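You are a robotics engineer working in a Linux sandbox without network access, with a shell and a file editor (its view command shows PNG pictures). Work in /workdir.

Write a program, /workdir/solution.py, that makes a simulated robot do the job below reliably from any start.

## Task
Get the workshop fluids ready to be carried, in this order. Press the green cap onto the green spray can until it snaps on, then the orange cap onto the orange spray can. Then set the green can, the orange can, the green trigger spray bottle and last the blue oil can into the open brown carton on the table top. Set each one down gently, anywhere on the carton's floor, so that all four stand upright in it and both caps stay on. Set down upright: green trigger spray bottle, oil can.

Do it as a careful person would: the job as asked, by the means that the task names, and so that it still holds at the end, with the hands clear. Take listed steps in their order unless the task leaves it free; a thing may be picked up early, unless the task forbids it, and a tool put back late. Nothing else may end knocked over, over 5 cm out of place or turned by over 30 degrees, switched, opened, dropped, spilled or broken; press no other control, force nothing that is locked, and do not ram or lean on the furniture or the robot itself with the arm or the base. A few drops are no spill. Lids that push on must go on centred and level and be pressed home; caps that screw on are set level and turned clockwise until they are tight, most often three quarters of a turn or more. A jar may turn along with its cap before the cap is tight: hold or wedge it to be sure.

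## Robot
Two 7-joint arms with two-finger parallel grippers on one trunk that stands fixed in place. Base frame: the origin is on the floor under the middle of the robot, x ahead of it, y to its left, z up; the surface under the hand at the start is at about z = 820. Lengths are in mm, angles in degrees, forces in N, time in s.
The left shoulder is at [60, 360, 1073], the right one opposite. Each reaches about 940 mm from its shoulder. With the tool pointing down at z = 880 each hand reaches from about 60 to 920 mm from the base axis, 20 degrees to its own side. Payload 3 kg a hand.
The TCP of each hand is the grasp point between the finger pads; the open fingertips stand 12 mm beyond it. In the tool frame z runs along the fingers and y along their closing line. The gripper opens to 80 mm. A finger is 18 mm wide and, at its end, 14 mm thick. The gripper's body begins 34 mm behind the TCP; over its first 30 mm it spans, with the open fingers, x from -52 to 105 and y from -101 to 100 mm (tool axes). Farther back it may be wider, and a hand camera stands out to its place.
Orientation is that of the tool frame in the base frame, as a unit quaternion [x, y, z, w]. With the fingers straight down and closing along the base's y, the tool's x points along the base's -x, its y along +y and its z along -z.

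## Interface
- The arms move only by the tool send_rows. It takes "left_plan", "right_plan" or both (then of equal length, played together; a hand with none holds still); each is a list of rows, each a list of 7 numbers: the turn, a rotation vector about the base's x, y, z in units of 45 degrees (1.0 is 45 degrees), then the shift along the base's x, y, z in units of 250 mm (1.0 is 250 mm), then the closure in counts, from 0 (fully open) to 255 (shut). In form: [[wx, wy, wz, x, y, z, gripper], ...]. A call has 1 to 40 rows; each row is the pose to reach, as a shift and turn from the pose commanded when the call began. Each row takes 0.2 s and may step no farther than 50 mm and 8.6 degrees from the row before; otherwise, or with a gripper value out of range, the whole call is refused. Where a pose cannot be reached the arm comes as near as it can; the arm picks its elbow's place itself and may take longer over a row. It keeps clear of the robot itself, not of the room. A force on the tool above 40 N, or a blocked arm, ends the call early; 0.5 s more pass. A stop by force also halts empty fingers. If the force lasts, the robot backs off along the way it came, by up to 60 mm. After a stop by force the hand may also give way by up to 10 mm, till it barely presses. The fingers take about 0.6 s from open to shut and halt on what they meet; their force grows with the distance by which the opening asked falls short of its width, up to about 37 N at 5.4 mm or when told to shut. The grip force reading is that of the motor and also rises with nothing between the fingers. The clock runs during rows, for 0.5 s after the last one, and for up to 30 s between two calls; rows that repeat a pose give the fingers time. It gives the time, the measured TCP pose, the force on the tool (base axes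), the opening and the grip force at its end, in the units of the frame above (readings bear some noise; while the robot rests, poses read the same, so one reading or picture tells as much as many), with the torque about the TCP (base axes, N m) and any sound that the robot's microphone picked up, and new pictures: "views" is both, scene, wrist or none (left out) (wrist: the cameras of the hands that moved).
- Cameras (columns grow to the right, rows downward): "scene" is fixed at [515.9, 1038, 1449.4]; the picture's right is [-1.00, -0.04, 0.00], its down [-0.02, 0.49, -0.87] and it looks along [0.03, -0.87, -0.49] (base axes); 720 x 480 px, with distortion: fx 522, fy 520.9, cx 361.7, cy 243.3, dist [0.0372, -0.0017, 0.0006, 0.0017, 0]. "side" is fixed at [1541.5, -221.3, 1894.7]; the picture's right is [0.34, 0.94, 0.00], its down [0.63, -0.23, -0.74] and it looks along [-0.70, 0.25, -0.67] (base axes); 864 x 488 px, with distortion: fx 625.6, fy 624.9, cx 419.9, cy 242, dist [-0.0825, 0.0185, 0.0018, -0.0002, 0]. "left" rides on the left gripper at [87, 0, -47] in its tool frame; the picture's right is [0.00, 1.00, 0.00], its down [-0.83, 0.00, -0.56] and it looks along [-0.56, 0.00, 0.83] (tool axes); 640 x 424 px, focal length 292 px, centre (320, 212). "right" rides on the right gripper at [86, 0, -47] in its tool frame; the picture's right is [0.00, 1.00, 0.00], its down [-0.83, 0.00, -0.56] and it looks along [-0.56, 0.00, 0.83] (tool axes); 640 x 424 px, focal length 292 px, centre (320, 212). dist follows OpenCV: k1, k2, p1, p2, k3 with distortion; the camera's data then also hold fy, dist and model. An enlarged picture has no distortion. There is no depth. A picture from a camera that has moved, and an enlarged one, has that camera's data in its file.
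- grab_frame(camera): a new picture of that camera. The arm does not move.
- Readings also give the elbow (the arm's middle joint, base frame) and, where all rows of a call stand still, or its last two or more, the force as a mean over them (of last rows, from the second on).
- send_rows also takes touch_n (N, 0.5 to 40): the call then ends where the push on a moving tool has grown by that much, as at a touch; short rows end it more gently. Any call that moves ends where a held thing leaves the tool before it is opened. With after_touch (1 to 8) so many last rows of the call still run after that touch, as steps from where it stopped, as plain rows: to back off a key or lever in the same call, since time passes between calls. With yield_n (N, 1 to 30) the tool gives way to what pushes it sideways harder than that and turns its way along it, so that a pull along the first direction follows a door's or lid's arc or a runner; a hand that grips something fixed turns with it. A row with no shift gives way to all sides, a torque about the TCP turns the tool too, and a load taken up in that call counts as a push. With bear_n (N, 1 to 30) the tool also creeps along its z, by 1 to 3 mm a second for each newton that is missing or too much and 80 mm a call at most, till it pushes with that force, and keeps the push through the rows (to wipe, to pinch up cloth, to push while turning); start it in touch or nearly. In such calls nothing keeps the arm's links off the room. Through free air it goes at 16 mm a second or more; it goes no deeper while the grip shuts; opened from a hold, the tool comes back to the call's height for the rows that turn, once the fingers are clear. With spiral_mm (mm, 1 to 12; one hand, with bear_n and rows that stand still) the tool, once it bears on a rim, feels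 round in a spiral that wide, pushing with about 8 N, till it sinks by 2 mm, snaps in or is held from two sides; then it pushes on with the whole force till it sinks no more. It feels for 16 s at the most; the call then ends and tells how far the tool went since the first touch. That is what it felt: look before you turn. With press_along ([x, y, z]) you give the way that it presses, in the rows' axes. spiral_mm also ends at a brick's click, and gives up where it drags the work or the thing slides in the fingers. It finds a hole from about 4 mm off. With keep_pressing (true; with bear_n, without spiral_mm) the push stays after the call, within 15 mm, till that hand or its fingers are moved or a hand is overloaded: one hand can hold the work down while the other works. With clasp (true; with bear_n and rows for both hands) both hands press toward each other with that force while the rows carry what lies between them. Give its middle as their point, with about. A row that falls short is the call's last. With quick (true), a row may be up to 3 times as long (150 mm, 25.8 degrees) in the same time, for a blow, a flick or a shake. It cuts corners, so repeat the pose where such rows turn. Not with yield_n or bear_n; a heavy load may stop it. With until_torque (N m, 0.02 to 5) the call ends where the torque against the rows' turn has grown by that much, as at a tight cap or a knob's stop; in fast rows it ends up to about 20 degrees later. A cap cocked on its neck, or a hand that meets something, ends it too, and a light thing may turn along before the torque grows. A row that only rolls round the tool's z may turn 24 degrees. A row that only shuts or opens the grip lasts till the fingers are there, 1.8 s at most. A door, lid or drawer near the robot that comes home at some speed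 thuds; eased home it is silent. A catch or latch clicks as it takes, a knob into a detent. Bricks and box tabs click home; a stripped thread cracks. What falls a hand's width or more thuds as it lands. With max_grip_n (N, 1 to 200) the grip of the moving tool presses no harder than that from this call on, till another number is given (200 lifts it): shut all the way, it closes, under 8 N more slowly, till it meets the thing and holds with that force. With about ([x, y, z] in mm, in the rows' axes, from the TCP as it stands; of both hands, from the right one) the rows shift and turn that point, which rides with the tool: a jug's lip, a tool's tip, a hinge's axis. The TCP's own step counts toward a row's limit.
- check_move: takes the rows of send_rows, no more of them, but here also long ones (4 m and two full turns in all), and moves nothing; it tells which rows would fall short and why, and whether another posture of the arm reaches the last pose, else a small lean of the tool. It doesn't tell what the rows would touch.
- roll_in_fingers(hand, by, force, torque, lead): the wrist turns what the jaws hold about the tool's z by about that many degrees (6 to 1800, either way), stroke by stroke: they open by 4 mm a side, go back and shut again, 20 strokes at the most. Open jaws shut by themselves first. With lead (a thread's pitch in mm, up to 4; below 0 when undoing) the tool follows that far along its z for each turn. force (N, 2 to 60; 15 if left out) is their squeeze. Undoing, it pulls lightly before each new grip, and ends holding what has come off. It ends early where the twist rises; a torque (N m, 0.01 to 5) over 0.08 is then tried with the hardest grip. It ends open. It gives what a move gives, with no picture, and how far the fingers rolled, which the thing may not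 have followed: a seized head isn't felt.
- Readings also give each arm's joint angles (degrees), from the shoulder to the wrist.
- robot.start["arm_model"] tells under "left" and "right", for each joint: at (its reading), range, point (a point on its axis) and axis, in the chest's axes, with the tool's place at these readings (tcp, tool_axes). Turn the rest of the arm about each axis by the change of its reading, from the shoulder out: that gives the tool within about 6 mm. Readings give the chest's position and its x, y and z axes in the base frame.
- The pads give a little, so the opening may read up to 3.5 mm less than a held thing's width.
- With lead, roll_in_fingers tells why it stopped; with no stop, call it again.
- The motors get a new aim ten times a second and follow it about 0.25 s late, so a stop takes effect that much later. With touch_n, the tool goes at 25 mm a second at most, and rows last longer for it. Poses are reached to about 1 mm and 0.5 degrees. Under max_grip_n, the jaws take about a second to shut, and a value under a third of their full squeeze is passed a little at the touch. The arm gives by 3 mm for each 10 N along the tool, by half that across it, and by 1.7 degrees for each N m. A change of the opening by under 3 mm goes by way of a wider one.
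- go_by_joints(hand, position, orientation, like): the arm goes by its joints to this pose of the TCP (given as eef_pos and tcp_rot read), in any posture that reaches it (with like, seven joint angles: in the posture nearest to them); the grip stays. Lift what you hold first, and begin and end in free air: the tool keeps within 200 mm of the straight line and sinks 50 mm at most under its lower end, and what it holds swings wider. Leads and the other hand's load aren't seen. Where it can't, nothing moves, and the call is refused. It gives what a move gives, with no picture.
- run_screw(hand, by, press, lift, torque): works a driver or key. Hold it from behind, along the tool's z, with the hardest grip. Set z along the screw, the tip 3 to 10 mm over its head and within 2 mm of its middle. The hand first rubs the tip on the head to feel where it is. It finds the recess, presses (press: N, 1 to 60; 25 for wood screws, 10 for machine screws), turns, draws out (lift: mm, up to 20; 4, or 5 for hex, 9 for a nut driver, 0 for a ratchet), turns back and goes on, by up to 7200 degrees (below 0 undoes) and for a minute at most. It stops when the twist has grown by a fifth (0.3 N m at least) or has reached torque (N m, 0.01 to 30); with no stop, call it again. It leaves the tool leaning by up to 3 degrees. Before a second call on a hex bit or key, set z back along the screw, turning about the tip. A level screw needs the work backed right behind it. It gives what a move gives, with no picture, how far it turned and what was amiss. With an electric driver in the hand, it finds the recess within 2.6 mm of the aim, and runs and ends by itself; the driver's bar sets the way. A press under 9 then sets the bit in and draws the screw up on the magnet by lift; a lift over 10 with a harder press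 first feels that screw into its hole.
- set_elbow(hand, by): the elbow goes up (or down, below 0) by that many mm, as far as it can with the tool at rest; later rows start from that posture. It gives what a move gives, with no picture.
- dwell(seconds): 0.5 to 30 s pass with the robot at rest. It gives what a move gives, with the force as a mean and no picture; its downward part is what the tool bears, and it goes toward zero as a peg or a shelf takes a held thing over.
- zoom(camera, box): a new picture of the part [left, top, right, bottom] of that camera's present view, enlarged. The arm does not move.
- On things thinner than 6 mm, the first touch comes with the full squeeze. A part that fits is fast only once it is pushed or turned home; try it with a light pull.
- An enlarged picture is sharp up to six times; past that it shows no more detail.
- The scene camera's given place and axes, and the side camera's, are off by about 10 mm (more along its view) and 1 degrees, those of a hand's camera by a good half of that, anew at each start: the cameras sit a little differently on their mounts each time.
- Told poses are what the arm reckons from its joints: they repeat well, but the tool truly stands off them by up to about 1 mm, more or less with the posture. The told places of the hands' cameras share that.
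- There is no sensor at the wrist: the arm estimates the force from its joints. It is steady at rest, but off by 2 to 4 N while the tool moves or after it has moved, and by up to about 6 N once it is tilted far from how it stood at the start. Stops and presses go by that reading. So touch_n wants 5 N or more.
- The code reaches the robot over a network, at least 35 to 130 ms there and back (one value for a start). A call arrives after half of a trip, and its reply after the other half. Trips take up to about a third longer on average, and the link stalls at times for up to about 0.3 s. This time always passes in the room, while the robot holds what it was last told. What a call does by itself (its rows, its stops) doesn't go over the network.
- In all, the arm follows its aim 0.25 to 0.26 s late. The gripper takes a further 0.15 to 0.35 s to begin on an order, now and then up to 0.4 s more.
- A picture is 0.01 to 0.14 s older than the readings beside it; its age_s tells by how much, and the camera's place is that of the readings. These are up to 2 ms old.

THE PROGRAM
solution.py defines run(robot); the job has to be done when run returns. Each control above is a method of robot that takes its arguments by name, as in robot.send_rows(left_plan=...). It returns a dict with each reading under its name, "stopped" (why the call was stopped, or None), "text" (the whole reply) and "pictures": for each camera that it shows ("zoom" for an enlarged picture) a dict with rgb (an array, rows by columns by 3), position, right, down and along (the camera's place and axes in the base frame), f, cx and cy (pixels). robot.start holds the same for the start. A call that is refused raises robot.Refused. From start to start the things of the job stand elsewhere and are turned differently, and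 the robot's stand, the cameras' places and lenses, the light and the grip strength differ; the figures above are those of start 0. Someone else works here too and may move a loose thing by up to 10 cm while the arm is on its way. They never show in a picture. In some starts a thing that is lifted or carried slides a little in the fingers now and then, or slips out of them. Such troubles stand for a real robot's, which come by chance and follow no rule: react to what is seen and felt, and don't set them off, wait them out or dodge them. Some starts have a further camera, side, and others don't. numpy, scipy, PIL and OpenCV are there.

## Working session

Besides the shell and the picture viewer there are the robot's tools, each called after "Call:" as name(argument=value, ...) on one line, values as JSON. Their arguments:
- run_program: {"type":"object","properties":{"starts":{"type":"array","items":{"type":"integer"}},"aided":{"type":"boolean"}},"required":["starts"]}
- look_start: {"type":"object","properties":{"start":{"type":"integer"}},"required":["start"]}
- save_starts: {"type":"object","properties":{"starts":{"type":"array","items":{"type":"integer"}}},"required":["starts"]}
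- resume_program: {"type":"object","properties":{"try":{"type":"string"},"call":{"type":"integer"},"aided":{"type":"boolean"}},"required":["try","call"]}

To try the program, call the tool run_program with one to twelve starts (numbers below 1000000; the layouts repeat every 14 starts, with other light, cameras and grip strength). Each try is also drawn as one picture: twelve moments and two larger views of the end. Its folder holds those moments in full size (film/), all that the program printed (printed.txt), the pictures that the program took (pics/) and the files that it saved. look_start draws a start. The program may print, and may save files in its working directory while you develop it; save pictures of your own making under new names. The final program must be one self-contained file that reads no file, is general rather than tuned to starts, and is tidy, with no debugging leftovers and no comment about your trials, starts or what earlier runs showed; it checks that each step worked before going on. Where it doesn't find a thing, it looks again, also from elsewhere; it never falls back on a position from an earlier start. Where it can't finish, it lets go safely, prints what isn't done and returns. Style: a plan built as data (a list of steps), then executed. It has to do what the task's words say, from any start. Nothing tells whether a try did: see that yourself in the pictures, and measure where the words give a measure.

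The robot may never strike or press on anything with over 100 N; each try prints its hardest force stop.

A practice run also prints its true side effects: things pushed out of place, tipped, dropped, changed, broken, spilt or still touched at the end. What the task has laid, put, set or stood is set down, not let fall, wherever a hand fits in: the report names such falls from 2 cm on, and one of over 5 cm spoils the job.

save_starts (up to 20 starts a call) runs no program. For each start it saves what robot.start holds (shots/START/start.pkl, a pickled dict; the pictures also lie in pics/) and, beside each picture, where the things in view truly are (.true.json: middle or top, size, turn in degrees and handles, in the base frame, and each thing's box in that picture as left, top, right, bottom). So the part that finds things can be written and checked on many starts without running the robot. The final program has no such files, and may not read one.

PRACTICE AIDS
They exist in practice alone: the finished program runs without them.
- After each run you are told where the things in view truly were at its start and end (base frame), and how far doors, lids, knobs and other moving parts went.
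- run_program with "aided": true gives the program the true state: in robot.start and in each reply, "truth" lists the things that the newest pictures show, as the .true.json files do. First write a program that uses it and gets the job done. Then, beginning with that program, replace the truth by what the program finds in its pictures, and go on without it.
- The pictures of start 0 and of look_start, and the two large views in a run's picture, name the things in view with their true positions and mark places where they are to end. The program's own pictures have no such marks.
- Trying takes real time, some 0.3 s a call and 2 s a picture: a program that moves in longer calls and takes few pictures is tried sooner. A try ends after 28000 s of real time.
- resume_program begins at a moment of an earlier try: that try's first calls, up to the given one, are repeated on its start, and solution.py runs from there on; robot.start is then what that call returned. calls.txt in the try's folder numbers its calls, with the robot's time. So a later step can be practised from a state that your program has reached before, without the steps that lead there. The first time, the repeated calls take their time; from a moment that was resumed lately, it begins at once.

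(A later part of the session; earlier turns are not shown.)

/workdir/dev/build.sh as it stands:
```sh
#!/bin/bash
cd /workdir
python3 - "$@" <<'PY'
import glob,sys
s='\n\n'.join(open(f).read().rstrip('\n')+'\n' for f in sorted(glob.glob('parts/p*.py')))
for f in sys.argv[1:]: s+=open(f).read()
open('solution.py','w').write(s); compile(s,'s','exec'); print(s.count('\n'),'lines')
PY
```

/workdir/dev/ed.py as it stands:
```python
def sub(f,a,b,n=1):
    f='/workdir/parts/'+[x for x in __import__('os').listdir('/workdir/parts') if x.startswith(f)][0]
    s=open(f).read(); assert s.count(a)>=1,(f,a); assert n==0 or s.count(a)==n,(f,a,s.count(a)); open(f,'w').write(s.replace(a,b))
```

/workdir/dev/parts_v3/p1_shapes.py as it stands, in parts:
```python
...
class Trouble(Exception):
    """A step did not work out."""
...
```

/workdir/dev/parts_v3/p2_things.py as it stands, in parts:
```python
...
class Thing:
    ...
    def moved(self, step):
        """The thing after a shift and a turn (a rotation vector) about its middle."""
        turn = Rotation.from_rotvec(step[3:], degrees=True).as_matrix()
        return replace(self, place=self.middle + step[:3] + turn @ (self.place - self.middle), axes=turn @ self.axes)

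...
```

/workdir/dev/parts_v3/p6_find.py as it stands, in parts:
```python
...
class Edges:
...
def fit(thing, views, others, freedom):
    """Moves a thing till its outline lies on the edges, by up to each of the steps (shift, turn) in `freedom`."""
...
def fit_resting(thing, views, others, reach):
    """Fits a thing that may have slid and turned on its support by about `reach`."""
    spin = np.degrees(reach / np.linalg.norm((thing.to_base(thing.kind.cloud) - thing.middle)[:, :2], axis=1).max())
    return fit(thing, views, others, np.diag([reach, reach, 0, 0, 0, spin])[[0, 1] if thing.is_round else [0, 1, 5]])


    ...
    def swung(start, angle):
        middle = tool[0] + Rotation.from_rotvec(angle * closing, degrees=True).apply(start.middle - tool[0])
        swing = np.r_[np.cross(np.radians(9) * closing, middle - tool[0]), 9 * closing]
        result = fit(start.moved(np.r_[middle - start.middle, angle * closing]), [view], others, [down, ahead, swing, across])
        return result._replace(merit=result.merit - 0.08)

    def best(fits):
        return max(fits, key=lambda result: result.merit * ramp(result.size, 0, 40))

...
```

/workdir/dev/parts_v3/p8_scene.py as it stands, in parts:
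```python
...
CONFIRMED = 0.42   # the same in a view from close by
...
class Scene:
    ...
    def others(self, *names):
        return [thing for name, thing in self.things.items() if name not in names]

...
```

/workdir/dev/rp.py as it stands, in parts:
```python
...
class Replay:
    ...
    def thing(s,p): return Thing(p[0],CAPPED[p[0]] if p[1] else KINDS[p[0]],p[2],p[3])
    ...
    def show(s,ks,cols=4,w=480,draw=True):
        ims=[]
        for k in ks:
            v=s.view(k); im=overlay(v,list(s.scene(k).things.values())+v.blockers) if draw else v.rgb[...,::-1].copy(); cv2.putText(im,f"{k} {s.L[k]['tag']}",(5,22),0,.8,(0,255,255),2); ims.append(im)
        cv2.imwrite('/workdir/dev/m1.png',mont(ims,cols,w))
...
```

View /workdir/dev/m1.png

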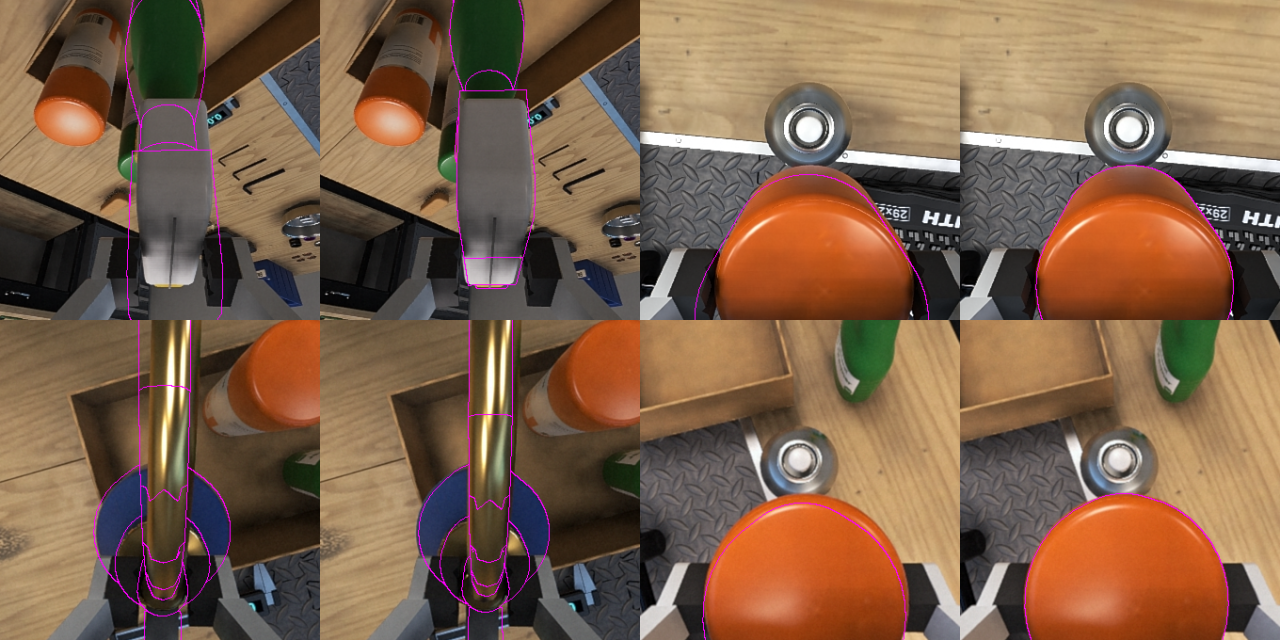

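```bash
cd /workdir/dev; export OPENBLAS_NUM_THREADS=1; python - <<'E'
from ed import sub
sub('p6','''    lower = thing.moved(-1.5 * down)
    result = best([fit(start, [view], others, [down, ahead, across]) for start in (thing, lower)] + [swung(thing, 0)])
    if result.merit < 0.5:
        result = best([result] + [swung(start, angle) for start in (thing, lower) for angle in (-36, -24, -12, 12, 24, 36)])
    return result
''','''    starts = (thing, thing.moved(-1.5 * down))
    result = best([fit(start, [view], others, [down, ahead, across]) for start in starts])
    if result.merit < 0.5:
        result = best([result] + [swung(start, angle) for start in starts for angle in range(-36, 37, 12)])
    return result
''')
sub('p8','''        if result.merit < CONFIRMED:
            raise Trouble(f"the {name} is not where it was")
        self.things[name] = result.thing
        for other in others:
            result = fit_resting(other, views, self.others(other.name), 6)
            if result.merit < 0.27 and result.size > 80 and other.name not in self.doubted:
                self.doubted.add(other.name)
                raise Trouble(f"the {other.name} is not where it was")
''','''        if result.merit < CONFIRMED:
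            self.doubt(name)
        else:
            self.things[name] = result.thing
        for other in others:
            result = fit_resting(other, views, self.others(other.name), 6)
            if result.merit < 0.27 and result.size > 80:
                self.doubt(other.name)

    def doubt(self, name):
        """Calls for a new survey, unless one has already settled the same doubt."""
        if name not in self.doubted:
            self.doubted.add(name)
            raise Trouble(f"the {name} does not seem to be where it was")
''')
E
cd ..; dev/build.sh dev/spy.py
```

```text
1794 lines
```

Call:
run_program(starts=[87,88,89,90,91,92,93,94,95,96,97,98])

```text
start 87: the program ran to its end; ended at 302 s after 173 calls; force stops 0; side effects: none; picture: runs/023_start87/film.png
truly, at the start (base frame, mm): chain lube can middle [813.0, -285.0, 901.0], turned -106.0 degrees; brake cleaner can middle [696.0, 334.0, 901.0], turned -170.0 degrees; empty brake carton middle [766.0, 0.0, 865.0], turned -90.0 degrees; spray bottle middle [572.0, 78.0, 932.0], turned -127.0 degrees; oil can middle [536.0, -90.0, 913.0], turned -90.0 degrees; spray bottle trigger middle [591.0, 102.0, 1000.0], turned to -0.0 degrees (shut 0.0, open 20.0); lid middle [586.0, -250.0, 843.0], turned -90.0 degrees; lid middle [576.0, 250.0, 843.0], turned -90.0 degrees
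truly, at the end (base frame, mm): chain lube can middle [812.0, -32.0, 904.0], turned -120.0 degrees; brake cleaner can middle [817.0, 114.0, 904.0], turned 126.0 degrees; empty brake carton middle [766.0, 0.0, 865.0], turned -90.0 degrees; spray bottle middle [713.0, 89.0, 935.0], turned 74.0 degrees; oil can middle [732.0, -54.0, 916.0], turned -105.0 degrees
truly, parts that move: spray bottle trigger turns from 0 (shut) to 20 (open) degrees: -0 at the start, -0 to -0 on the way, -0 at the end; sliding jaw slides from 0 (shut) to 125 (open) mm: 0 at the start, 0 to 0 on the way, 0 at the end; red rebound knob turns from 0 (shut) to 180 (open) degrees: 0 at the start, 0 to 0 on the way, 0 at the end

start 88: the program ran to its end; ended at 310 s after 177 calls; force stops 0; side effects: none; picture: runs/023_start88/film.png
truly, at the start (base frame, mm): chain lube can middle [834.0, -351.0, 901.0], turned -30.0 degrees; brake cleaner can middle [639.0, 378.0, 901.0], turned -176.0 degrees; empty brake carton middle [757.0, 34.0, 865.0], turned -87.0 degrees; spray bottle middle [532.0, 152.0, 932.0], turned 177.0 degrees; oil can middle [513.0, -77.0, 913.0], turned -122.0 degrees; spray bottle trigger middle [562.0, 151.0, 1000.0], turned to -0.0 degrees (shut 0.0, open 20.0); lid middle [570.0, -250.0, 843.0], turned -90.0 degrees; lid middle [560.0, 250.0, 843.0], turned -90.0 degrees
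truly, at the end (base frame, mm): chain lube can middle [806.0, 8.0, 904.0], turned 39.0 degrees; brake cleaner can middle [802.0, 147.0, 904.0], turned 108.0 degrees; empty brake carton middle [757.0, 34.0, 865.0], turned -87.0 degrees; spray bottle middle [700.0, 102.0, 935.0], turned 77.0 degrees; oil can middle [725.0, -21.0, 916.0], turned -102.0 degrees
truly, parts that move: spray bottle trigger turns from 0 (shut) to 20 (open) degrees: -0 at the start, -0 to -0 on the way, -0 at the end; sliding jaw slides from 0 (shut) to 125 (open) mm: 0 at the start, 0 to 0 on the way, 0 at the end; red rebound knob turns from 0 (shut) to 180 (open) degrees: 0 at the start, 0 to 0 on the way, 0 at the end

start 89: the program ran to its end; ended at 330 s after 192 calls; force stops 0; side effects: none; picture: runs/023_start89/film.png
truly, at the start (base frame, mm): chain lube can middle [743.0, -397.0, 901.0], turned -109.0 degrees; brake cleaner can middle [667.0, 369.0, 901.0], turned 95.0 degrees; empty brake carton middle [809.0, 0.0, 865.0], turned -90.0 degrees; spray bottle middle [461.0, 231.0, 932.0], turned -133.0 degrees; oil can middle [598.0, 34.0, 913.0], turned 55.0 degrees; spray bottle trigger middle [482.0, 253.0, 1000.0], turned to -0.0 degrees (shut 0.0, open 20.0); lid middle [619.0, 250.0, 843.0], turned -90.0 degrees; lid middle [629.0, -250.0, 843.0], turned -90.0 degrees; thru axle middle [860.0, 383.0, 864.0], turned -41.0 degrees
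truly, at the end (base frame, mm): chain lube can middle [853.0, -106.0, 904.0], turned -139.0 degrees; brake cleaner can middle [757.0, -85.0, 904.0], turned 120.0 degrees; empty brake carton middle [809.0, 0.0, 865.0], turned -90.0 degrees; spray bottle middle [839.0, -1.0, 935.0], turned 164.0 degrees; oil can middle [810.0, 87.0, 916.0], turned 150.0 degrees
truly, parts that move: spray bottle trigger turns from 0 (shut) to 20 (open) degrees: -0 at the start, -0 to -0 on the way, -0 at the end; red rebound knob turns from 0 (shut) to 180 (open) degrees: 0 at the start, 0 to 0 on the way, 0 at the end; sliding jaw slides from 0 (shut) to 125 (open) mm: 0 at the start, 0 to 0 on the way, 0 at the end
216 trouble: the spray bottle does not seem to be where it was

start 90: the program ran to its end; ended at 294 s after 172 calls; force stops 0; side effects: none; picture: runs/023_start90/film.png
truly, at the start (base frame, mm): chain lube can middle [673.0, -381.0, 901.0], turned 89.0 degrees; brake cleaner can middle [519.0, 395.0, 901.0], turned 4.0 degrees; empty brake carton middle [590.0, 9.0, 865.0], turned -90.0 degrees; spray bottle middle [333.0, 101.0, 932.0], turned -73.0 degrees; oil can middle [321.0, -85.0, 913.0], turned 159.0 degrees; thru axle middle [710.0, 283.0, 864.0], turned -41.0 degrees; spray bottle trigger middle [324.0, 130.0, 1000.0], turned to -0.0 degrees (shut 0.0, open 20.0); red rebound knob middle [687.0, 360.0, 839.0], turned to 0.0 degrees (shut 0.0, open 180.0); lid middle [400.0, 259.0, 843.0], turned -90.0 degrees; lid middle [410.0, -241.0, 843.0], turned -90.0 degrees; folded tyre middle [648.0, 548.0, 857.0], turned -91.0 degrees; suspension fork middle [894.0, 287.0, 855.0], turned -39.0 degrees
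truly, at the end (base frame, mm): chain lube can middle [639.0, -101.0, 904.0], turned 119.0 degrees; brake cleaner can middle [540.0, 36.0, 904.0], turned -31.0 degrees; empty brake carton middle [590.0, 9.0, 865.0], turned -90.0 degrees; spray bottle middle [535.0, -82.0, 935.0], turned -90.0 degrees; oil can middle [625.0, 57.0, 916.0], turned 75.0 degrees
truly, parts that move: spray bottle trigger turns from 0 (shut) to 20 (open) degrees: -0 at the start, -0 to -0 on the way, -0 at the end; red rebound knob turns from 0 (shut) to 180 (open) degrees: 0 at the start, 0 to 0 on the way, 0 at the end; sliding jaw slides from 0 (shut) to 125 (open) mm: -0 at the start, -0 to -0 on the way, -0 at the end

start 91: the program ran to its end; ended at 299 s after 173 calls; force stops 0; side effects: none; picture: runs/023_start91/film.png
truly, at the start (base frame, mm): chain lube can middle [782.0, -325.0, 901.0], turned -70.0 degrees; brake cleaner can middle [715.0, 305.0, 901.0], turned -95.0 degrees; empty brake carton middle [771.0, 48.0, 865.0], turned -96.0 degrees; spray bottle middle [600.0, 196.0, 932.0], turned 77.0 degrees; oil can middle [526.0, 24.0, 913.0], turned -48.0 degrees; spray bottle trigger middle [593.0, 166.0, 1000.0], turned to -0.0 degrees (shut 0.0, open 20.0); lid middle [610.0, -191.0, 843.0], turned -90.0 degrees; lid middle [600.0, 309.0, 843.0], turned -90.0 degrees
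truly, at the end (base frame, mm): chain lube can middle [815.0, -11.0, 904.0], turned -6.0 degrees; brake cleaner can middle [836.0, 152.0, 904.0], turned -121.0 degrees; empty brake carton middle [771.0, 48.0, 865.0], turned -96.0 degrees; spray bottle middle [725.0, 120.0, 935.0], turned 83.0 degrees; oil can middle [741.0, -8.0, 916.0], turned -126.0 degrees
truly, parts that move: spray bottle trigger turns from 0 (shut) to 20 (open) degrees: -0 at the start, -0 to -0 on the way, -0 at the end; sliding jaw slides from 0 (shut) to 125 (open) mm: 0 at the start, 0 to 0 on the way, 0 at the end; red rebound knob turns from 0 (shut) to 180 (open) degrees: 0 at the start, 0 to 0 on the way, 0 at the end

start 92: the program ran to its end; ended at 307 s after 173 calls; force stops 0; side effects: none; picture: runs/023_start92/film.png
truly, at the start (base frame, mm): chain lube can middle [628.0, -323.0, 901.0], turned -148.0 degrees; brake cleaner can middle [539.0, 222.0, 901.0], turned -178.0 degrees; empty brake carton middle [616.0, -1.0, 865.0], turned -101.0 degrees; spray bottle middle [393.0, 107.0, 932.0], turned 136.0 degrees; oil can middle [394.0, -61.0, 913.0], turned 96.0 degrees; spray bottle trigger middle [415.0, 86.0, 1000.0], turned to -0.0 degrees (shut 0.0, open 20.0); lid middle [450.0, 255.0, 843.0], turned -90.0 degrees; lid middle [460.0, -245.0, 843.0], turned -90.0 degrees; thru axle middle [760.0, 333.0, 864.0], turned -41.0 degrees; red rebound knob middle [737.0, 410.0, 839.0], turned to 0.0 degrees (shut 0.0, open 180.0)
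truly, at the end (base frame, mm): chain lube can middle [616.0, 1.0, 904.0], turned -118.0 degrees; brake cleaner can middle [585.0, 116.0, 904.0], turned 156.0 degrees; empty brake carton middle [616.0, -1.0, 865.0], turned -101.0 degrees; spray bottle middle [684.0, 75.0, 935.0], turned 94.0 degrees; oil can middle [598.0, -88.0, 916.0], turned -40.0 degrees
truly, parts that move: spray bottle trigger turns from 0 (shut) to 20 (open) degrees: -0 at the start, -0 to -0 on the way, -0 at the end; red rebound knob turns from 0 (shut) to 180 (open) degrees: 0 at the start, 0 to 0 on the way, 0 at the end; sliding jaw slides from 0 (shut) to 125 (open) mm: 0 at the start, 0 to 0 on the way, 0 at the end

start 93: the program ran to its end; ended at 299 s after 169 calls; force stops 0; side effects: none; picture: runs/023_start93/film.png
truly, at the start (base frame, mm): chain lube can middle [823.0, -388.0, 901.0], turned 94.0 degrees; brake cleaner can middle [698.0, 429.0, 901.0], turned -83.0 degrees; empty brake carton middle [792.0, 40.0, 865.0], turned -88.0 degrees; spray bottle middle [524.0, 166.0, 932.0], turned -18.0 degrees; oil can middle [578.0, -20.0, 913.0], turned 89.0 degrees; spray bottle trigger middle [495.0, 176.0, 1000.0], turned to -0.0 degrees (shut 0.0, open 20.0); lid middle [600.0, 335.0, 843.0], turned -90.0 degrees; lid middle [610.0, -165.0, 843.0], turned -90.0 degrees
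truly, at the end (base frame, mm): chain lube can middle [841.0, -65.0, 904.0], turned 151.0 degrees; brake cleaner can middle [741.0, -41.0, 904.0], turned -151.0 degrees; empty brake carton middle [792.0, 40.0, 865.0], turned -88.0 degrees; spray bottle middle [825.0, 39.0, 935.0], turned 167.0 degrees; oil can middle [792.0, 129.0, 916.0], turned 152.0 degrees
truly, parts that move: spray bottle trigger turns from 0 (shut) to 20 (open) degrees: -0 at the start, -0 to -0 on the way, -0 at the end; sliding jaw slides from 0 (shut) to 125 (open) mm: -0 at the start, -0 to -0 on the way, -0 at the end; red rebound knob turns from 0 (shut) to 180 (open) degrees: 0 at the start, 0 to 0 on the way, 0 at the end

start 94: the program ran to its end; ended at 495 s after 274 calls; force stops 0; side effects: spray tipped; spray on the floor; picture: runs/023_start94/film.png
truly, at the start (base frame, mm): chain lube can middle [659.0, -475.0, 901.0], turned 149.0 degrees; brake cleaner can middle [543.0, 415.0, 901.0], turned 64.0 degrees; empty brake carton middle [639.0, 5.0, 865.0], turned 87.0 degrees; spray bottle middle [389.0, 122.0, 932.0], turned 179.0 degrees; oil can middle [363.0, -52.0, 913.0], turned -9.0 degrees; spray bottle trigger middle [419.0, 122.0, 1000.0], turned to -0.0 degrees (shut 0.0, open 20.0); lid middle [459.0, 250.0, 843.0], turned -90.0 degrees; lid middle [469.0, -250.0, 843.0], turned -90.0 degrees; thru axle middle [710.0, 383.0, 864.0], turned -41.0 degrees; parts brush middle [810.0, -390.0, 837.0], turned -80.0 degrees; red rebound knob middle [687.0, 460.0, 839.0], turned to 0.0 degrees (shut 0.0, open 180.0)
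truly, at the end (base frame, mm): chain lube can middle [588.0, -21.0, 904.0], turned -174.0 degrees; brake cleaner can middle [694.0, 110.0, 904.0], turned 43.0 degrees; empty brake carton middle [639.0, 5.0, 865.0], turned 87.0 degrees; spray bottle middle [284.0, 267.0, 22.0], turned 107.0 degrees; oil can middle [363.0, -52.0, 913.0], turned -9.0 degrees
truly, parts that move: spray bottle trigger turns from 0 (shut) to 20 (open) degrees: -0 at the start, -0 to -0 on the way, -0 at the end; red rebound knob turns from 0 (shut) to 180 (open) degrees: 0 at the start, 0 to 0 on the way, 0 at the end; sliding jaw slides from 0 (shut) to 125 (open) mm: 0 at the start, 0 to 0 on the way, 0 at the end
207 trouble: the left hand has nothing in its fingers
255 trouble: cannot find the spray bottle
318 trouble: cannot find the spray bottle
370 trouble: cannot find the spray bottle
425 trouble: cannot find the spray bottle
476 trouble: cannot find the spray bottle
495 not done: set the spray bottle into the carton
495 not done: set the oil can into the carton

start 95: the program ran to its end; ended at 311 s after 174 calls; force stops 0; side effects: none; picture: runs/023_start95/film.png
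truly, at the start (base frame, mm): chain lube can middle [412.0, -426.0, 901.0], turned 161.0 degrees; brake cleaner can middle [798.0, 169.0, 901.0], turned -41.0 degrees; empty brake carton middle [614.0, -143.0, 865.0], turned 45.0 degrees; spray bottle middle [510.0, 142.0, 932.0], turned 0.0 degrees; oil can middle [399.0, -56.0, 913.0], turned -38.0 degrees; spray bottle trigger middle [479.0, 142.0, 1000.0], turned to -0.0 degrees (shut 0.0, open 20.0); lid middle [349.0, -160.0, 843.0], turned -135.0 degrees; lid middle [696.0, 201.0, 843.0], turned -135.0 degrees; parts brush middle [580.0, -495.0, 837.0], turned -125.0 degrees
truly, at the end (base frame, mm): chain lube can middle [722.0, -100.0, 904.0], turned -174.0 degrees; brake cleaner can middle [654.0, -26.0, 904.0], turned -56.0 degrees; empty brake carton middle [614.0, -143.0, 865.0], turned 45.0 degrees; spray bottle middle [640.0, -167.0, 935.0], turned 90.0 degrees; oil can middle [557.0, -220.0, 916.0], turned 149.0 degrees; spray bottle trigger middle [640.0, -197.0, 1003.0], turned to -0.0 degrees (shut 0.0, open 20.0); parts brush middle [580.0, -495.0, 837.0], turned -125.0 degrees
truly, parts that move: spray bottle trigger turns from 0 (shut) to 20 (open) degrees: -0 at the start, -0 to -0 on the way, -0 at the end; sliding jaw slides from 0 (shut) to 125 (open) mm: 0 at the start, 0 to 0 on the way, 0 at the end; red rebound knob turns from 0 (shut) to 180 (open) degrees: 0 at the start, 0 to 0 on the way, 0 at the end

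start 96: the program ran to its end; ended at 350 s after 205 calls; force stops 0; side effects: none; picture: runs/023_start96/film.png
truly, at the start (base frame, mm): chain lube can middle [872.0, -519.0, 901.0], turned 25.0 degrees; brake cleaner can middle [674.0, 278.0, 901.0], turned -69.0 degrees; empty brake carton middle [790.0, -129.0, 865.0], turned -90.0 degrees; spray bottle middle [618.0, -40.0, 932.0], turned 179.0 degrees; oil can middle [611.0, -208.0, 913.0], turned -99.0 degrees; spray bottle trigger middle [649.0, -41.0, 1000.0], turned to -0.0 degrees (shut 0.0, open 20.0); lid middle [610.0, -379.0, 843.0], turned -90.0 degrees; lid middle [600.0, 121.0, 843.0], turned -90.0 degrees
truly, at the end (base frame, mm): chain lube can middle [838.0, -128.0, 904.0], turned 65.0 degrees; brake cleaner can middle [841.0, -20.0, 904.0], turned -54.0 degrees; empty brake carton middle [790.0, -129.0, 865.0], turned -90.0 degrees; spray bottle middle [742.0, -39.0, 935.0], turned -105.0 degrees; oil can middle [755.0, -181.0, 916.0], turned -104.0 degrees
truly, parts that move: spray bottle trigger turns from 0 (shut) to 20 (open) degrees: -0 at the start, -0 to -0 on the way, -0 at the end; red rebound knob turns from 0 (shut) to 180 (open) degrees: 0 at the start, 0 to 0 on the way, 0 at the end; sliding jaw slides from 0 (shut) to 125 (open) mm: 0 at the start, 0 to 0 on the way, 0 at the end
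85 trouble: the left hand has nothing in its fingers

start 97: the program ran to its end; ended at 314 s after 177 calls; force stops 0; side effects: none; picture: runs/023_start97/film.png
truly, at the start (base frame, mm): chain lube can middle [827.0, -302.0, 901.0], turned -38.0 degrees; brake cleaner can middle [635.0, 447.0, 901.0], turned 164.0 degrees; empty brake carton middle [786.0, -47.0, 865.0], turned -79.0 degrees; spray bottle middle [683.0, 323.0, 932.0], turned -103.0 degrees; oil can middle [523.0, 95.0, 913.0], turned 6.0 degrees; spray bottle trigger middle [690.0, 353.0, 1000.0], turned to -0.0 degrees (shut 0.0, open 20.0); lid middle [610.0, -218.0, 843.0], turned -90.0 degrees; lid middle [600.0, 282.0, 843.0], turned -90.0 degrees
truly, at the end (base frame, mm): chain lube can middle [843.0, -90.0, 904.0], turned 8.0 degrees; brake cleaner can middle [811.0, 70.0, 904.0], turned -174.0 degrees; empty brake carton middle [786.0, -47.0, 865.0], turned -79.0 degrees; spray bottle middle [721.0, 11.0, 935.0], turned -64.0 degrees; oil can middle [772.0, -110.0, 916.0], turned -109.0 degrees
truly, parts that move: spray bottle trigger turns from 0 (shut) to 20 (open) degrees: -0 at the start, -0 to -0 on the way, -0 at the end; sliding jaw slides from 0 (shut) to 125 (open) mm: 0 at the start, 0 to 0 on the way, 0 at the end; red rebound knob turns from 0 (shut) to 180 (open) degrees: 0 at the start, 0 to 0 on the way, 0 at the end

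start 98: the program ran to its end; ended at 524 s after 241 calls; force stops 0; side effects: can tipped; can/cap on the floor; picture: runs/023_start98/film.png
truly, at the start (base frame, mm): chain lube can middle [792.0, -263.0, 901.0], turned 49.0 degrees; brake cleaner can middle [670.0, 584.0, 901.0], turned -109.0 degrees; empty brake carton middle [790.0, 94.0, 865.0], turned -90.0 degrees; spray bottle middle [550.0, 215.0, 932.0], turned -99.0 degrees; oil can middle [516.0, 69.0, 913.0], turned -179.0 degrees; spray bottle trigger middle [555.0, 246.0, 1000.0], turned to -0.0 degrees (shut 0.0, open 20.0); lid middle [610.0, -156.0, 843.0], turned -90.0 degrees; lid middle [600.0, 344.0, 843.0], turned -90.0 degrees
truly, at the end (base frame, mm): chain lube can middle [896.0, -312.0, 853.0], turned 65.0 degrees; brake cleaner can middle [670.0, 584.0, 901.0], turned -108.0 degrees; empty brake carton middle [790.0, 94.0, 865.0], turned -90.0 degrees; spray bottle middle [550.0, 215.0, 932.0], turned -99.0 degrees; oil can middle [516.0, 69.0, 913.0], turned -179.0 degrees; spray bottle trigger middle [555.0, 246.0, 1000.0], turned to -0.0 degrees (shut 0.0, open 20.0); lid middle [670.0, 584.0, 973.0], turned -105.0 degrees
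truly, parts that move: spray bottle trigger turns from 0 (shut) to 20 (open) degrees: -0 at the start, -0 to -0 on the way, -0 at the end; sliding jaw slides from 0 (shut) to 125 (open) mm: 0 at the start, 0 to 0 on the way, 0 at the end; red rebound knob turns from 0 (shut) to 180 (open) degrees: 0 at the start, 0 to 0 on the way, 0 at the end
134 trouble: the right hand has nothing in its fingers
200 trouble: cannot find the green cap and the green can
283 trouble: cannot find the green cap and the green can
356 trouble: cannot find the green cap and the green can
427 trouble: cannot find the green cap and the green can
493 trouble: cannot find the green cap and the green can
524 not done: set the green can into the carton
524 not done: set the orange can into the carton
524 not done: set the spray bottle into the carton
524 not done: set the oil can into the carton
```

```bash
cd /workdir; for s in 94 98; do grep -n "nothing in its" -B6 -A1 runs/023_start$s/trace.txt | cut -c1-120; grep locate runs/023_start$s/trace.txt | sed -n 2,3p | cut -c1-300; done; grep -n "does not seem" -B12 runs/023_start89/trace.txt | cut -c1-100; cd dev; export OPENBLAS_NUM_THREADS=1; python - <<'E'
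exec(open('/workdir/dev/rp.py').read().split("if __name__")[0])
R=Replay('023_start98'); k0=[k for k,l in enumerate(R.L) if l['tag']=='survey'][12]
R.show([k0+3,k0+7,k0+13],3,426,False); a=cv2.imread('m1.png')
R=Replay('023_start94'); R.show([2,6,4],3,426,False); cv2.imwrite('m1.png',np.vstack([a,cv2.imread('m1.png')]))
E
```

```text
117-look 32 left take
118-198.6 l [377.1, 123.6, 1096.6, -0.5, -0.2] F[-1.4, 0.3, 0.5] w79.7  
119-202.6 l [377.5, 122.4, 1025.4, -0.7, -0.0] F[-1.9, -0.7, -0.2] w79.7  
120-look 33 left take
121-205.1 l [377.5, 122.3, 1025.6, -0.7, -0.0] F[-1.6, -1.2, -0.4] w24.0  
122-206.7 l [377.7, 122.3, 1056.0, -0.6, 0.2] F[-1.0, -0.4, -4.9] w24.0  
123:## trouble: the left hand has nothing in its fingers
124-210.0 l [377.2, 122.8, 1143.9, -0.6, 0.2] F[-1.7, 0.4, -0.2] w80.0  ['heard: thud']
locate 12 missing ['spray bottle'] carton[639, 6, 820]y87t0 oil can[390, -56, 820]y-9t0 green can[588, -21, 823]y37t0 orange can[694, 110, 823]y-23t0
locate 18 missing ['spray bottle'] carton[639, 6, 820]y87t0 oil can[390, -56, 820]y-9t0 green can[588, -20, 823]y37t0 orange can[694, 110, 823]y-23t0
76-look 22 right take
77-126.3 r [791.8, -263.5, 1049.1, 55.2, 34.2] F[-0.6, 2.5, 0.4] w79.4  
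78-130.3 r [791.9, -262.2, 979.3, 55.2, 33.8] F[-0.2, -0.4, 2.2] w79.4  
79-look 23 right take
80-131.9 r [792.1, -262.3, 979.4, 54.8, 33.9] F[-0.1, -0.9, 1.5] w65.5  
81-133.6 r [792.1, -261.9, 1009.8, 54.7, 33.8] F[-0.5, 1.8, -0.8] w65.5  
82:## trouble: the right hand has nothing in its fingers
83-138.7 r [791.8, -262.4, 1097.7, 54.8, 33.9] F[0.6, 0.8, 1.4] w79.8  ['heard: thud, thud']
locate 12 missing ['green cap', 'green can'] carton[791, 94, 820]y90t0 spray bottle[550, 206, 820]y-99t0 oil can[488, 68, 820]y-179t0 orange can[672, 585, 820]y0t0
locate 18 missing ['green cap', 'green can'] carton[791, 94, 820]y90t0 spray bottle[550, 206, 820]y-99t0 oil can[488, 68, 820]y-179t0 orange can[672, 585, 820]y0t0
120-196.3 l [454.8, 224.8, 1055.7, -133.4, -30.0] F[-1.8, -0.8, -5.5] w24.1  
121-198.1 l [455.0, 223.9, 1144.3, -133.4, -29.8] F[-1.5, 0.1, -6.2] w24.1  
122-200.6 l [678.7, 172.1, 1214.0, -164.5, -30.4] F[-1.2, -1.2, -5.4] w24.1  
123-203.2 l [830.8, -0.9, 1146.4, -195.7, -29.6] F[-1.2, 0.1, -6.2] w24.1  
124-look 34 left pack
125-look 35 right pack
126-205.6 l [831.1, 1.7, 1146.4, -195.9, -30.1] F[-0.9, -1.9, -6.3] w24.1  
127-209.5 l [830.6, 0.9, 1075.2, -196.0, -30.1] F[-0.8, -0.5, -6.0] w24.1  
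128-212.6 l [830.5, 1.5, 1029.0, -195.9, -30.1] F[-0.1, -1.5, -3.5] w24.1 3 (left hand): the force o
129-214.2 l [830.7, 1.4, 1028.6, -196.0, -30.1] F[-1.0, -1.2, -0.3] w79.9  
130-216.1 l [830.6, 1.4, 1113.9, -196.0, -30.1] F[0.2, -0.3, -0.8] w79.9  
131-look 36 left let_go
132:## trouble: the spray bottle does not seem to be where it was
```

View /workdir/dev/m1.png

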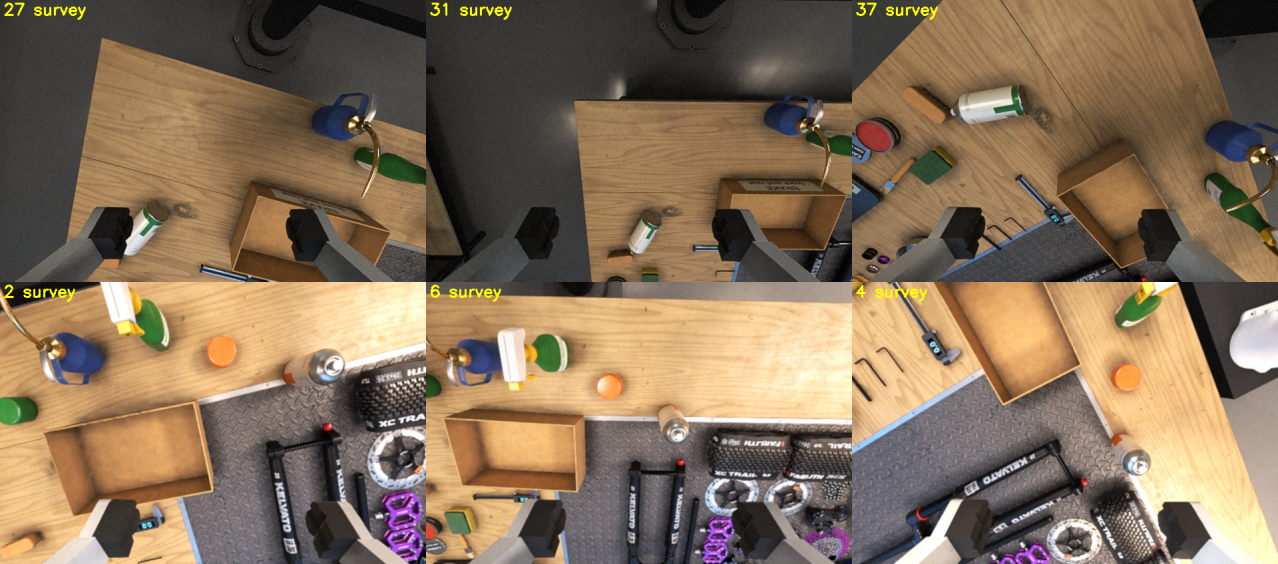

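```bash
cd /workdir; ls; ls parts dev; wc -l parts/*; cat dev/build.sh
```

```text
dev
parts
pics
runs
shots
solution.py
start0
dev:
aided_job.py
base.py
build.sh
cache
cal0.py
data.py
dry.py
e1.py
e2.py
e3.py
e4.py
e5.py
e6.py
e7.py
ed.py
exp.py
exps.txt
lib.py
m1.png
m2.png
meas.py
meas2.py
mont.py
o1.txt
o2.txt
parts_v1
parts_v2
parts_v3
rp.py
showlog.py
spy.py
sum.py
t1.py
t10.py
t11.py
t12.py
t13.py
t14.py
t15.py
t16.py
t17.py
t18.py
t19.py
t2.py
t20.py
t21.py
t22.py
t23.py
t24.py
t25.py
t26.py
t27.py
t28.py
t29.py
t3.py
t30.py
t31.py
t32.py
t33.py
t4.py
t5.py
t6.py
t7.py
t8.py
t9.py
tk.py
tp.py
truth.py

parts:
p1_shapes.py
p2_things.py
p3_arm.py
p4_plan.py
p5_camera.py
p6_find.py
p7_motion.py
p8_scene.py
p9_job.py
  131 parts/p1_shapes.py
  236 parts/p2_things.py
   84 parts/p3_arm.py
  303 parts/p4_plan.py
  243 parts/p5_camera.py
  218 parts/p6_find.py
   97 parts/p7_motion.py
  128 parts/p8_scene.py
  296 parts/p9_job.py
 1736 total
#!/bin/bash
cd /workdir
python3 - "$@" <<'PY'
import glob,sys
s='\n\n'.join(open(f).read().rstrip('\n')+'\n' for f in sorted(glob.glob('parts/p*.py')))
for f in sys.argv[1:]: s+=open(f).read()
open('solution.py','w').write(s); compile(s,'s','exec'); print(s.count('\n'),'lines')
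PY
```

```bash
cd /workdir; cat parts/p9_job*
```

```text
# ---------------------------------------------------------------- the job

# Poses of the left hand; the right hand takes their mirror images.
PARK = (400, 470, 1250, -50, 18)
SURVEY = [[(590, 200, 1230, -15, -24), (620, 230, 1280, 60, -20), (450, 330, 1300, 0, -15),
           (600, 420, 1280, -80, -15), (680, 300, 1220, -165, -5)],
          [(760, 230, 1200, -30, -10), (560, 560, 1220, 10, -10), (380, 420, 1250, 30, -35)]]
ROUNDS = 24
PATIENCE = 5    # how often the same trouble may come

Step = namedtuple("Step", "words action is_done name")


def mirrored(pose, hand):
    return np.array(pose, float) * [1, SIDES[hand], 1, SIDES[hand], 1]


class Job:
    """Carries out a plan. After any trouble it frees its hands, surveys the bench and goes on with what is left."""

    def __init__(self, robot):
        self.planner = Planner(robot.start)
        self.arms = Arms(robot, self.planner)
        self.scene = Scene(robot, self.arms)
        self.aim = None
        self.left = []

    def execute(self, plan):
        self.left, troubles = list(plan), []
        for _ in range(ROUNDS):
            try:
                self.free_hands()
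                self.survey()
                self.left = [step for step in plan if not step.is_done(self, step.name)]
                if not self.left:
                    break
                if not any(self.make_room(thing) for thing in self.strays()):
                    self.work()
            except Trouble as trouble:
                print("trouble:", trouble)
                troubles.append(str(trouble))
                self.planner.setbacks += [self.aim.pose] if self.aim else []
                self.aim = None
                if troubles.count(str(trouble)) == PATIENCE:
                    break
        for ending in (self.free_hands, self.lower_and_open, self.free_hands, self.park):
            try:
                ending()
            except Trouble as trouble:
                print("trouble:", trouble)
        for step in self.left:
            print("not done:", step.words)

    def work(self):
        while self.left:
            step = self.left[0]
            step.action(self, step.name)
            print("done:", step.words)
            self.left.pop(0)
            self.scene.doubted.clear()

    # ---- looking around

    def survey(self):
        """Looks at the bench from more and more places till all things are found."""
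        scene = self.scene
        if scene.things:
            self.park()
        views = [scene.look(hand) for hand in SIDES]
        for poses in SURVEY:
            for pose in poses:
                if stopped := self.arms.glide({hand: mirrored(pose, hand) for hand in SIDES}):
                    raise Trouble(f"the survey was stopped: {stopped}")
                views += [scene.look(hand) for hand in SIDES]
            for camera in () if scene.things else scene.cameras.values():
                calibrate(camera, [view for view in views if view.camera is camera])
            bench = Bench(views)
            missing = scene.locate(bench)
            if not missing:
                self.planner.bare_places = [place for place in bench.bare_places()
                                            if not in_carton(place, scene.things["carton"])]
                return
        raise Trouble("cannot find the " + " and the ".join(missing))

    # ---- moving about

    def go(self, hand, goal):
        load = self.scene.load if hand == self.scene.holder else None
        way = self.planner.route(hand, self.arms.pose(hand), goal, load, obstacles(self.scene.others()))
        if way is None:
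            raise Trouble(f"the {hand} hand has no free way")
        self.arms.follow(hand, way, STEADY if load else FAST)

    def park(self, hands=tuple(SIDES)):
        for hand in hands:
            if np.abs(self.arms.pose(hand) - mirrored(PARK, hand)).max() > 10:
                self.go(hand, mirrored(PARK, hand))

    def approach(self, option, pose):
        """Brings the hand to a pose above an option, with the other hand out of the way."""
        self.park([other_hand(option.hand)])
        self.aim = option
        self.go(option.hand, pose)

    def descend(self, hand, pose):
        """Goes down through what should be free air."""
        if self.arms.feel_down(hand, pose, 8):
            raise Trouble(f"the {hand} hand touched something on its way down")

    # ---- taking and letting go

    def take(self, planned, pick):
        scene, arms, hand, name = self.scene, self.arms, pick.hand, planned.name

        def pose():
            thing = scene.things[name]
            turn = replace(thing, axes=thing.axes @ planned.axes.T).yaw
            return np.r_[thing.to_base(planned.to_local(pick.pose[:3])), pick.pose[3] + turn, pick.pose[4]]

        self.approach(pick, raised(pose(), HOVER))
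        scene.confirm(name, [scene.look(hand)])
        arms.follow(hand, [raised(pose(), HOVER - 15)], 20)
        self.descend(hand, pose())
        scene.confirm(name, [scene.look(hand)], if_in_sight=True)
        if np.abs(pose() - arms.pose(hand)).max() > 3:
            self.descend(hand, pose())
        width = arms.grip(hand, SHUT)
        thing, (place, axes) = scene.things[name], arms.frame(hand)
        if abs(width - (CAP_HEIGHT if by_its_ends(thing.seen_from(place, axes)) else thing.kind.width)) > 7:
            raise Trouble(f"the {name} is not in the fingers as it should be")
        scene.hold(hand, replace(thing, place=thing.place + axes[:, 1] * dot(place - pose()[:3], axes[:, 1])))
        arms.follow(hand, [raised(arms.pose(hand), 30)], 12)

    def set_down(self, foot, yaw, tilt=0):
        """Lowers the load from above this place till it is felt to rest, and returns it as it rests."""
        scene, arms, hand = self.scene, self.arms, self.scene.holder
        pose = pose_over(scene.load, foot, yaw, tilt)
        arms.follow(hand, [np.r_[pose[:2], arms.pose(hand)[2], pose[3:]]], 20)
        for force in (6, 9):
            touched = arms.feel_down(hand, raised(pose, -25), force)
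            if arms.pose(hand)[2] < pose[2] + 6:
                break
        else:
            scene.refit_load(scene.look(hand))
        thing = scene.held()
        if not touched or thing.bottom > foot[2] + 15:
            raise Trouble(f"the {thing.name} does not come to rest")
        thing = thing if tilt else replace(thing, axes=about_z(thing.yaw))
        return replace(thing, place=thing.place + (foot[2] - thing.bottom) * UP)

    def let_go(self, thing):
        """Opens the fingers, draws the hand away and checks that the thing rests as it should."""
        scene, arms, hand = self.scene, self.arms, self.scene.holder
        arms.grip(hand, 0)
        scene.release()
        scene.things[thing.name] = thing
        pose = arms.pose(hand)
        if abs(pose[4]) > 70:
            pose[:3] -= 40 * tool_axes(pose)[:, 2]
        arms.follow(hand, [pose, raised(pose, HOVER)], 20)
        scene.confirm(thing.name, [scene.look(hand)], if_in_sight=True)

    # ---- putting things right

    def free_hands(self):
        """Lifts the hands out from among the things, and sets aside what they still hold."""
        scene, arms = self.scene, self.arms
        if scene.load and not arms.closure[scene.holder]:
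            scene.release()
        for hand in SIDES:
            if hand != scene.holder and arms.width(hand) < OPEN - 5:
                arms.grip(hand, 0)
            pose = arms.pose(hand)
            lifts = np.arange(20, TABLE + (400 if hand == scene.holder else 320) - pose[2], 20)
            lifts = [lift for lift in lifts if lift < HOVER or np.isfinite(self.planner.arms[hand].strain(raised(pose, lift)))]
            if lifts:
                arms.glide({hand: raised(pose, lifts[-1])}, 20)
        if scene.load:
            self.set_aside()

    def set_aside(self):
        """Rests the load on a bare place of the bench."""
        scene = self.scene
        spot = self.planner.rest(scene.holder, scene.load, scene.others())
        if not spot:
            raise Trouble(f"there is no room for the {scene.load.name}")
        there = carried_to(scene.load, spot.pose)
        self.approach(spot, raised(spot.pose, HOVER))
        scene.refit_load(scene.look(spot.hand))
        self.let_go(self.set_down(np.r_[there.place[:2], TABLE], spot.pose[3], 90 * round(there.tilt / 90)))

    def move_aside(self, thing):
        """Moves a thing to a bare place, turning it up if it has toppled. Tells whether there was a way to."""
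        picks = self.planner.clearing_picks(thing, self.scene.others(thing.name))
        if picks:
            self.take(thing, picks[0])
            self.set_aside()
        return bool(picks)

    def make_room(self, thing):
        """Moves a thing aside or, if it is hemmed in, the nearest neighbour. Tells whether there was a way to."""
        scene = self.scene
        gaps = {other.name: np.linalg.norm((other.middle - thing.middle)[:2]) for other in scene.others("carton")}
        crowd = [name for name in sorted(gaps, key=gaps.get) if gaps[name] < 220]
        return (bool(self.planner.picks(thing, obstacles(scene.others(*crowd))))
                and any(self.move_aside(scene.things[name]) for name in crowd))

    def strays(self):
        """The things that have toppled, or that are in the carton before their turn."""
        scene = self.scene
        return [thing for thing in scene.others("carton") if not thing.is_upright
                or in_carton(thing.place, scene.things["carton"]) and thing.name not in scene.packed + [self.left[0].name]]

    def choose(self, options, thing):
        """The best option for a thing. If there is none, room is made for the next try."""
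        if options:
            return options[0]
        self.make_room(thing)
        raise Trouble(f"no hand has a way to work on the {thing.name}")

    def lower_and_open(self):
        """The last resort with a load: it goes straight down till it touches."""
        hand = self.scene.holder
        if hand:
            pose = self.arms.pose(hand)
            self.arms.feel_down(hand, raised(pose, TABLE - pose[2]), 8)
            self.arms.grip(hand, 0)

    # ---- the two kinds of step

    def is_capped(self, name):
        return name in self.scene.snapped

    def cap(self, name):
        scene, arms = self.scene, self.arms
        cap, can, others = scene.things[CAPS[name]], scene.things[name], scene.others(CAPS[name], name)
        can_is_ready = self.planner.can_be_capped(can, others)
        picks = self.planner.cap_picks(cap, can, others) if can_is_ready and cap.is_upright else []
        self.take(cap, self.choose(picks, cap if can_is_ready else can))
        hand = scene.holder
        press = self.planner.press(hand, upright_grasp(scene.load), can, obstacles(scene.others(name)))
        if not press:
            raise Trouble(f"the {name} is out of reach in this grasp")

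        def seat(above):
            return pose_over(scene.load, scene.things[name].place + (CAP_SEAT + above) * UP, press.pose[3])

        self.approach(press, past_the_cap(seat(0)))
        for close in (False, True):
            view = scene.look(hand)
            scene.confirm_load(view)
            scene.confirm(name, [view], if_in_sight=close)
            arms.settle(hand, seat(42))
        for force, depth in ((6, 15), (20, 30), (28, 40)):
            arms.feel_down(hand, seat(-depth), force)
            if arms.heard("snap"):
                scene.snapped.add(name)
                return self.let_go(replace(scene.things[name], kind=CAPPED[name]))
            if arms.pose(hand)[2] > seat(26)[2] and force > 6:
                break
        raise Trouble(f"the {cap.name} did not snap on")

    def is_packed(self, name):
        thing = self.scene.things[name]
        return name in self.scene.packed and thing.is_upright and in_carton(thing.place, self.scene.things["carton"])

    def pack(self, name):
        scene = self.scene
        names = [step.name for step in self.left if step.action is Job.pack]
        things, carton = [scene.things[one] for one in names], scene.things["carton"]
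        picks = [self.planner.picks(thing, obstacles(scene.others(*names[:k + 1]))) if thing.is_upright else []
                 for k, thing in enumerate(things)]
        spot = self.choose(self.planner.layouts(things, picks, carton, scene.others("carton", *names)), things[0])
        self.take(things[0], next(pick for pick in picks[0] if pick[1:3] == spot[1:3]))
        self.approach(spot, raised(spot.pose, CARRY))
        views = [scene.look(spot.hand), scene.look(other_hand(spot.hand))]
        scene.confirm_load(views[0])
        scene.confirm("carton", views)
        foot = scene.things["carton"].to_base(carton.to_local(standing_at(things[0], spot).place))
        thing = self.set_down(foot, spot.pose[3])
        scene.packed.append(name)
        self.let_go(thing)


PLAN = [
    Step("press the green cap onto the green can", Job.cap, Job.is_capped, "green can"),
    Step("press the orange cap onto the orange can", Job.cap, Job.is_capped, "orange can"),
    Step("set the green can into the carton", Job.pack, Job.is_packed, "green can"),
    Step("set the orange can into the carton", Job.pack, Job.is_packed, "orange can"),
    Step("set the spray bottle into the carton", Job.pack, Job.is_packed, "spray bottle"),
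    Step("set the oil can into the carton", Job.pack, Job.is_packed, "oil can"),
]


def run(robot):
    Job(robot).execute(PLAN)
```

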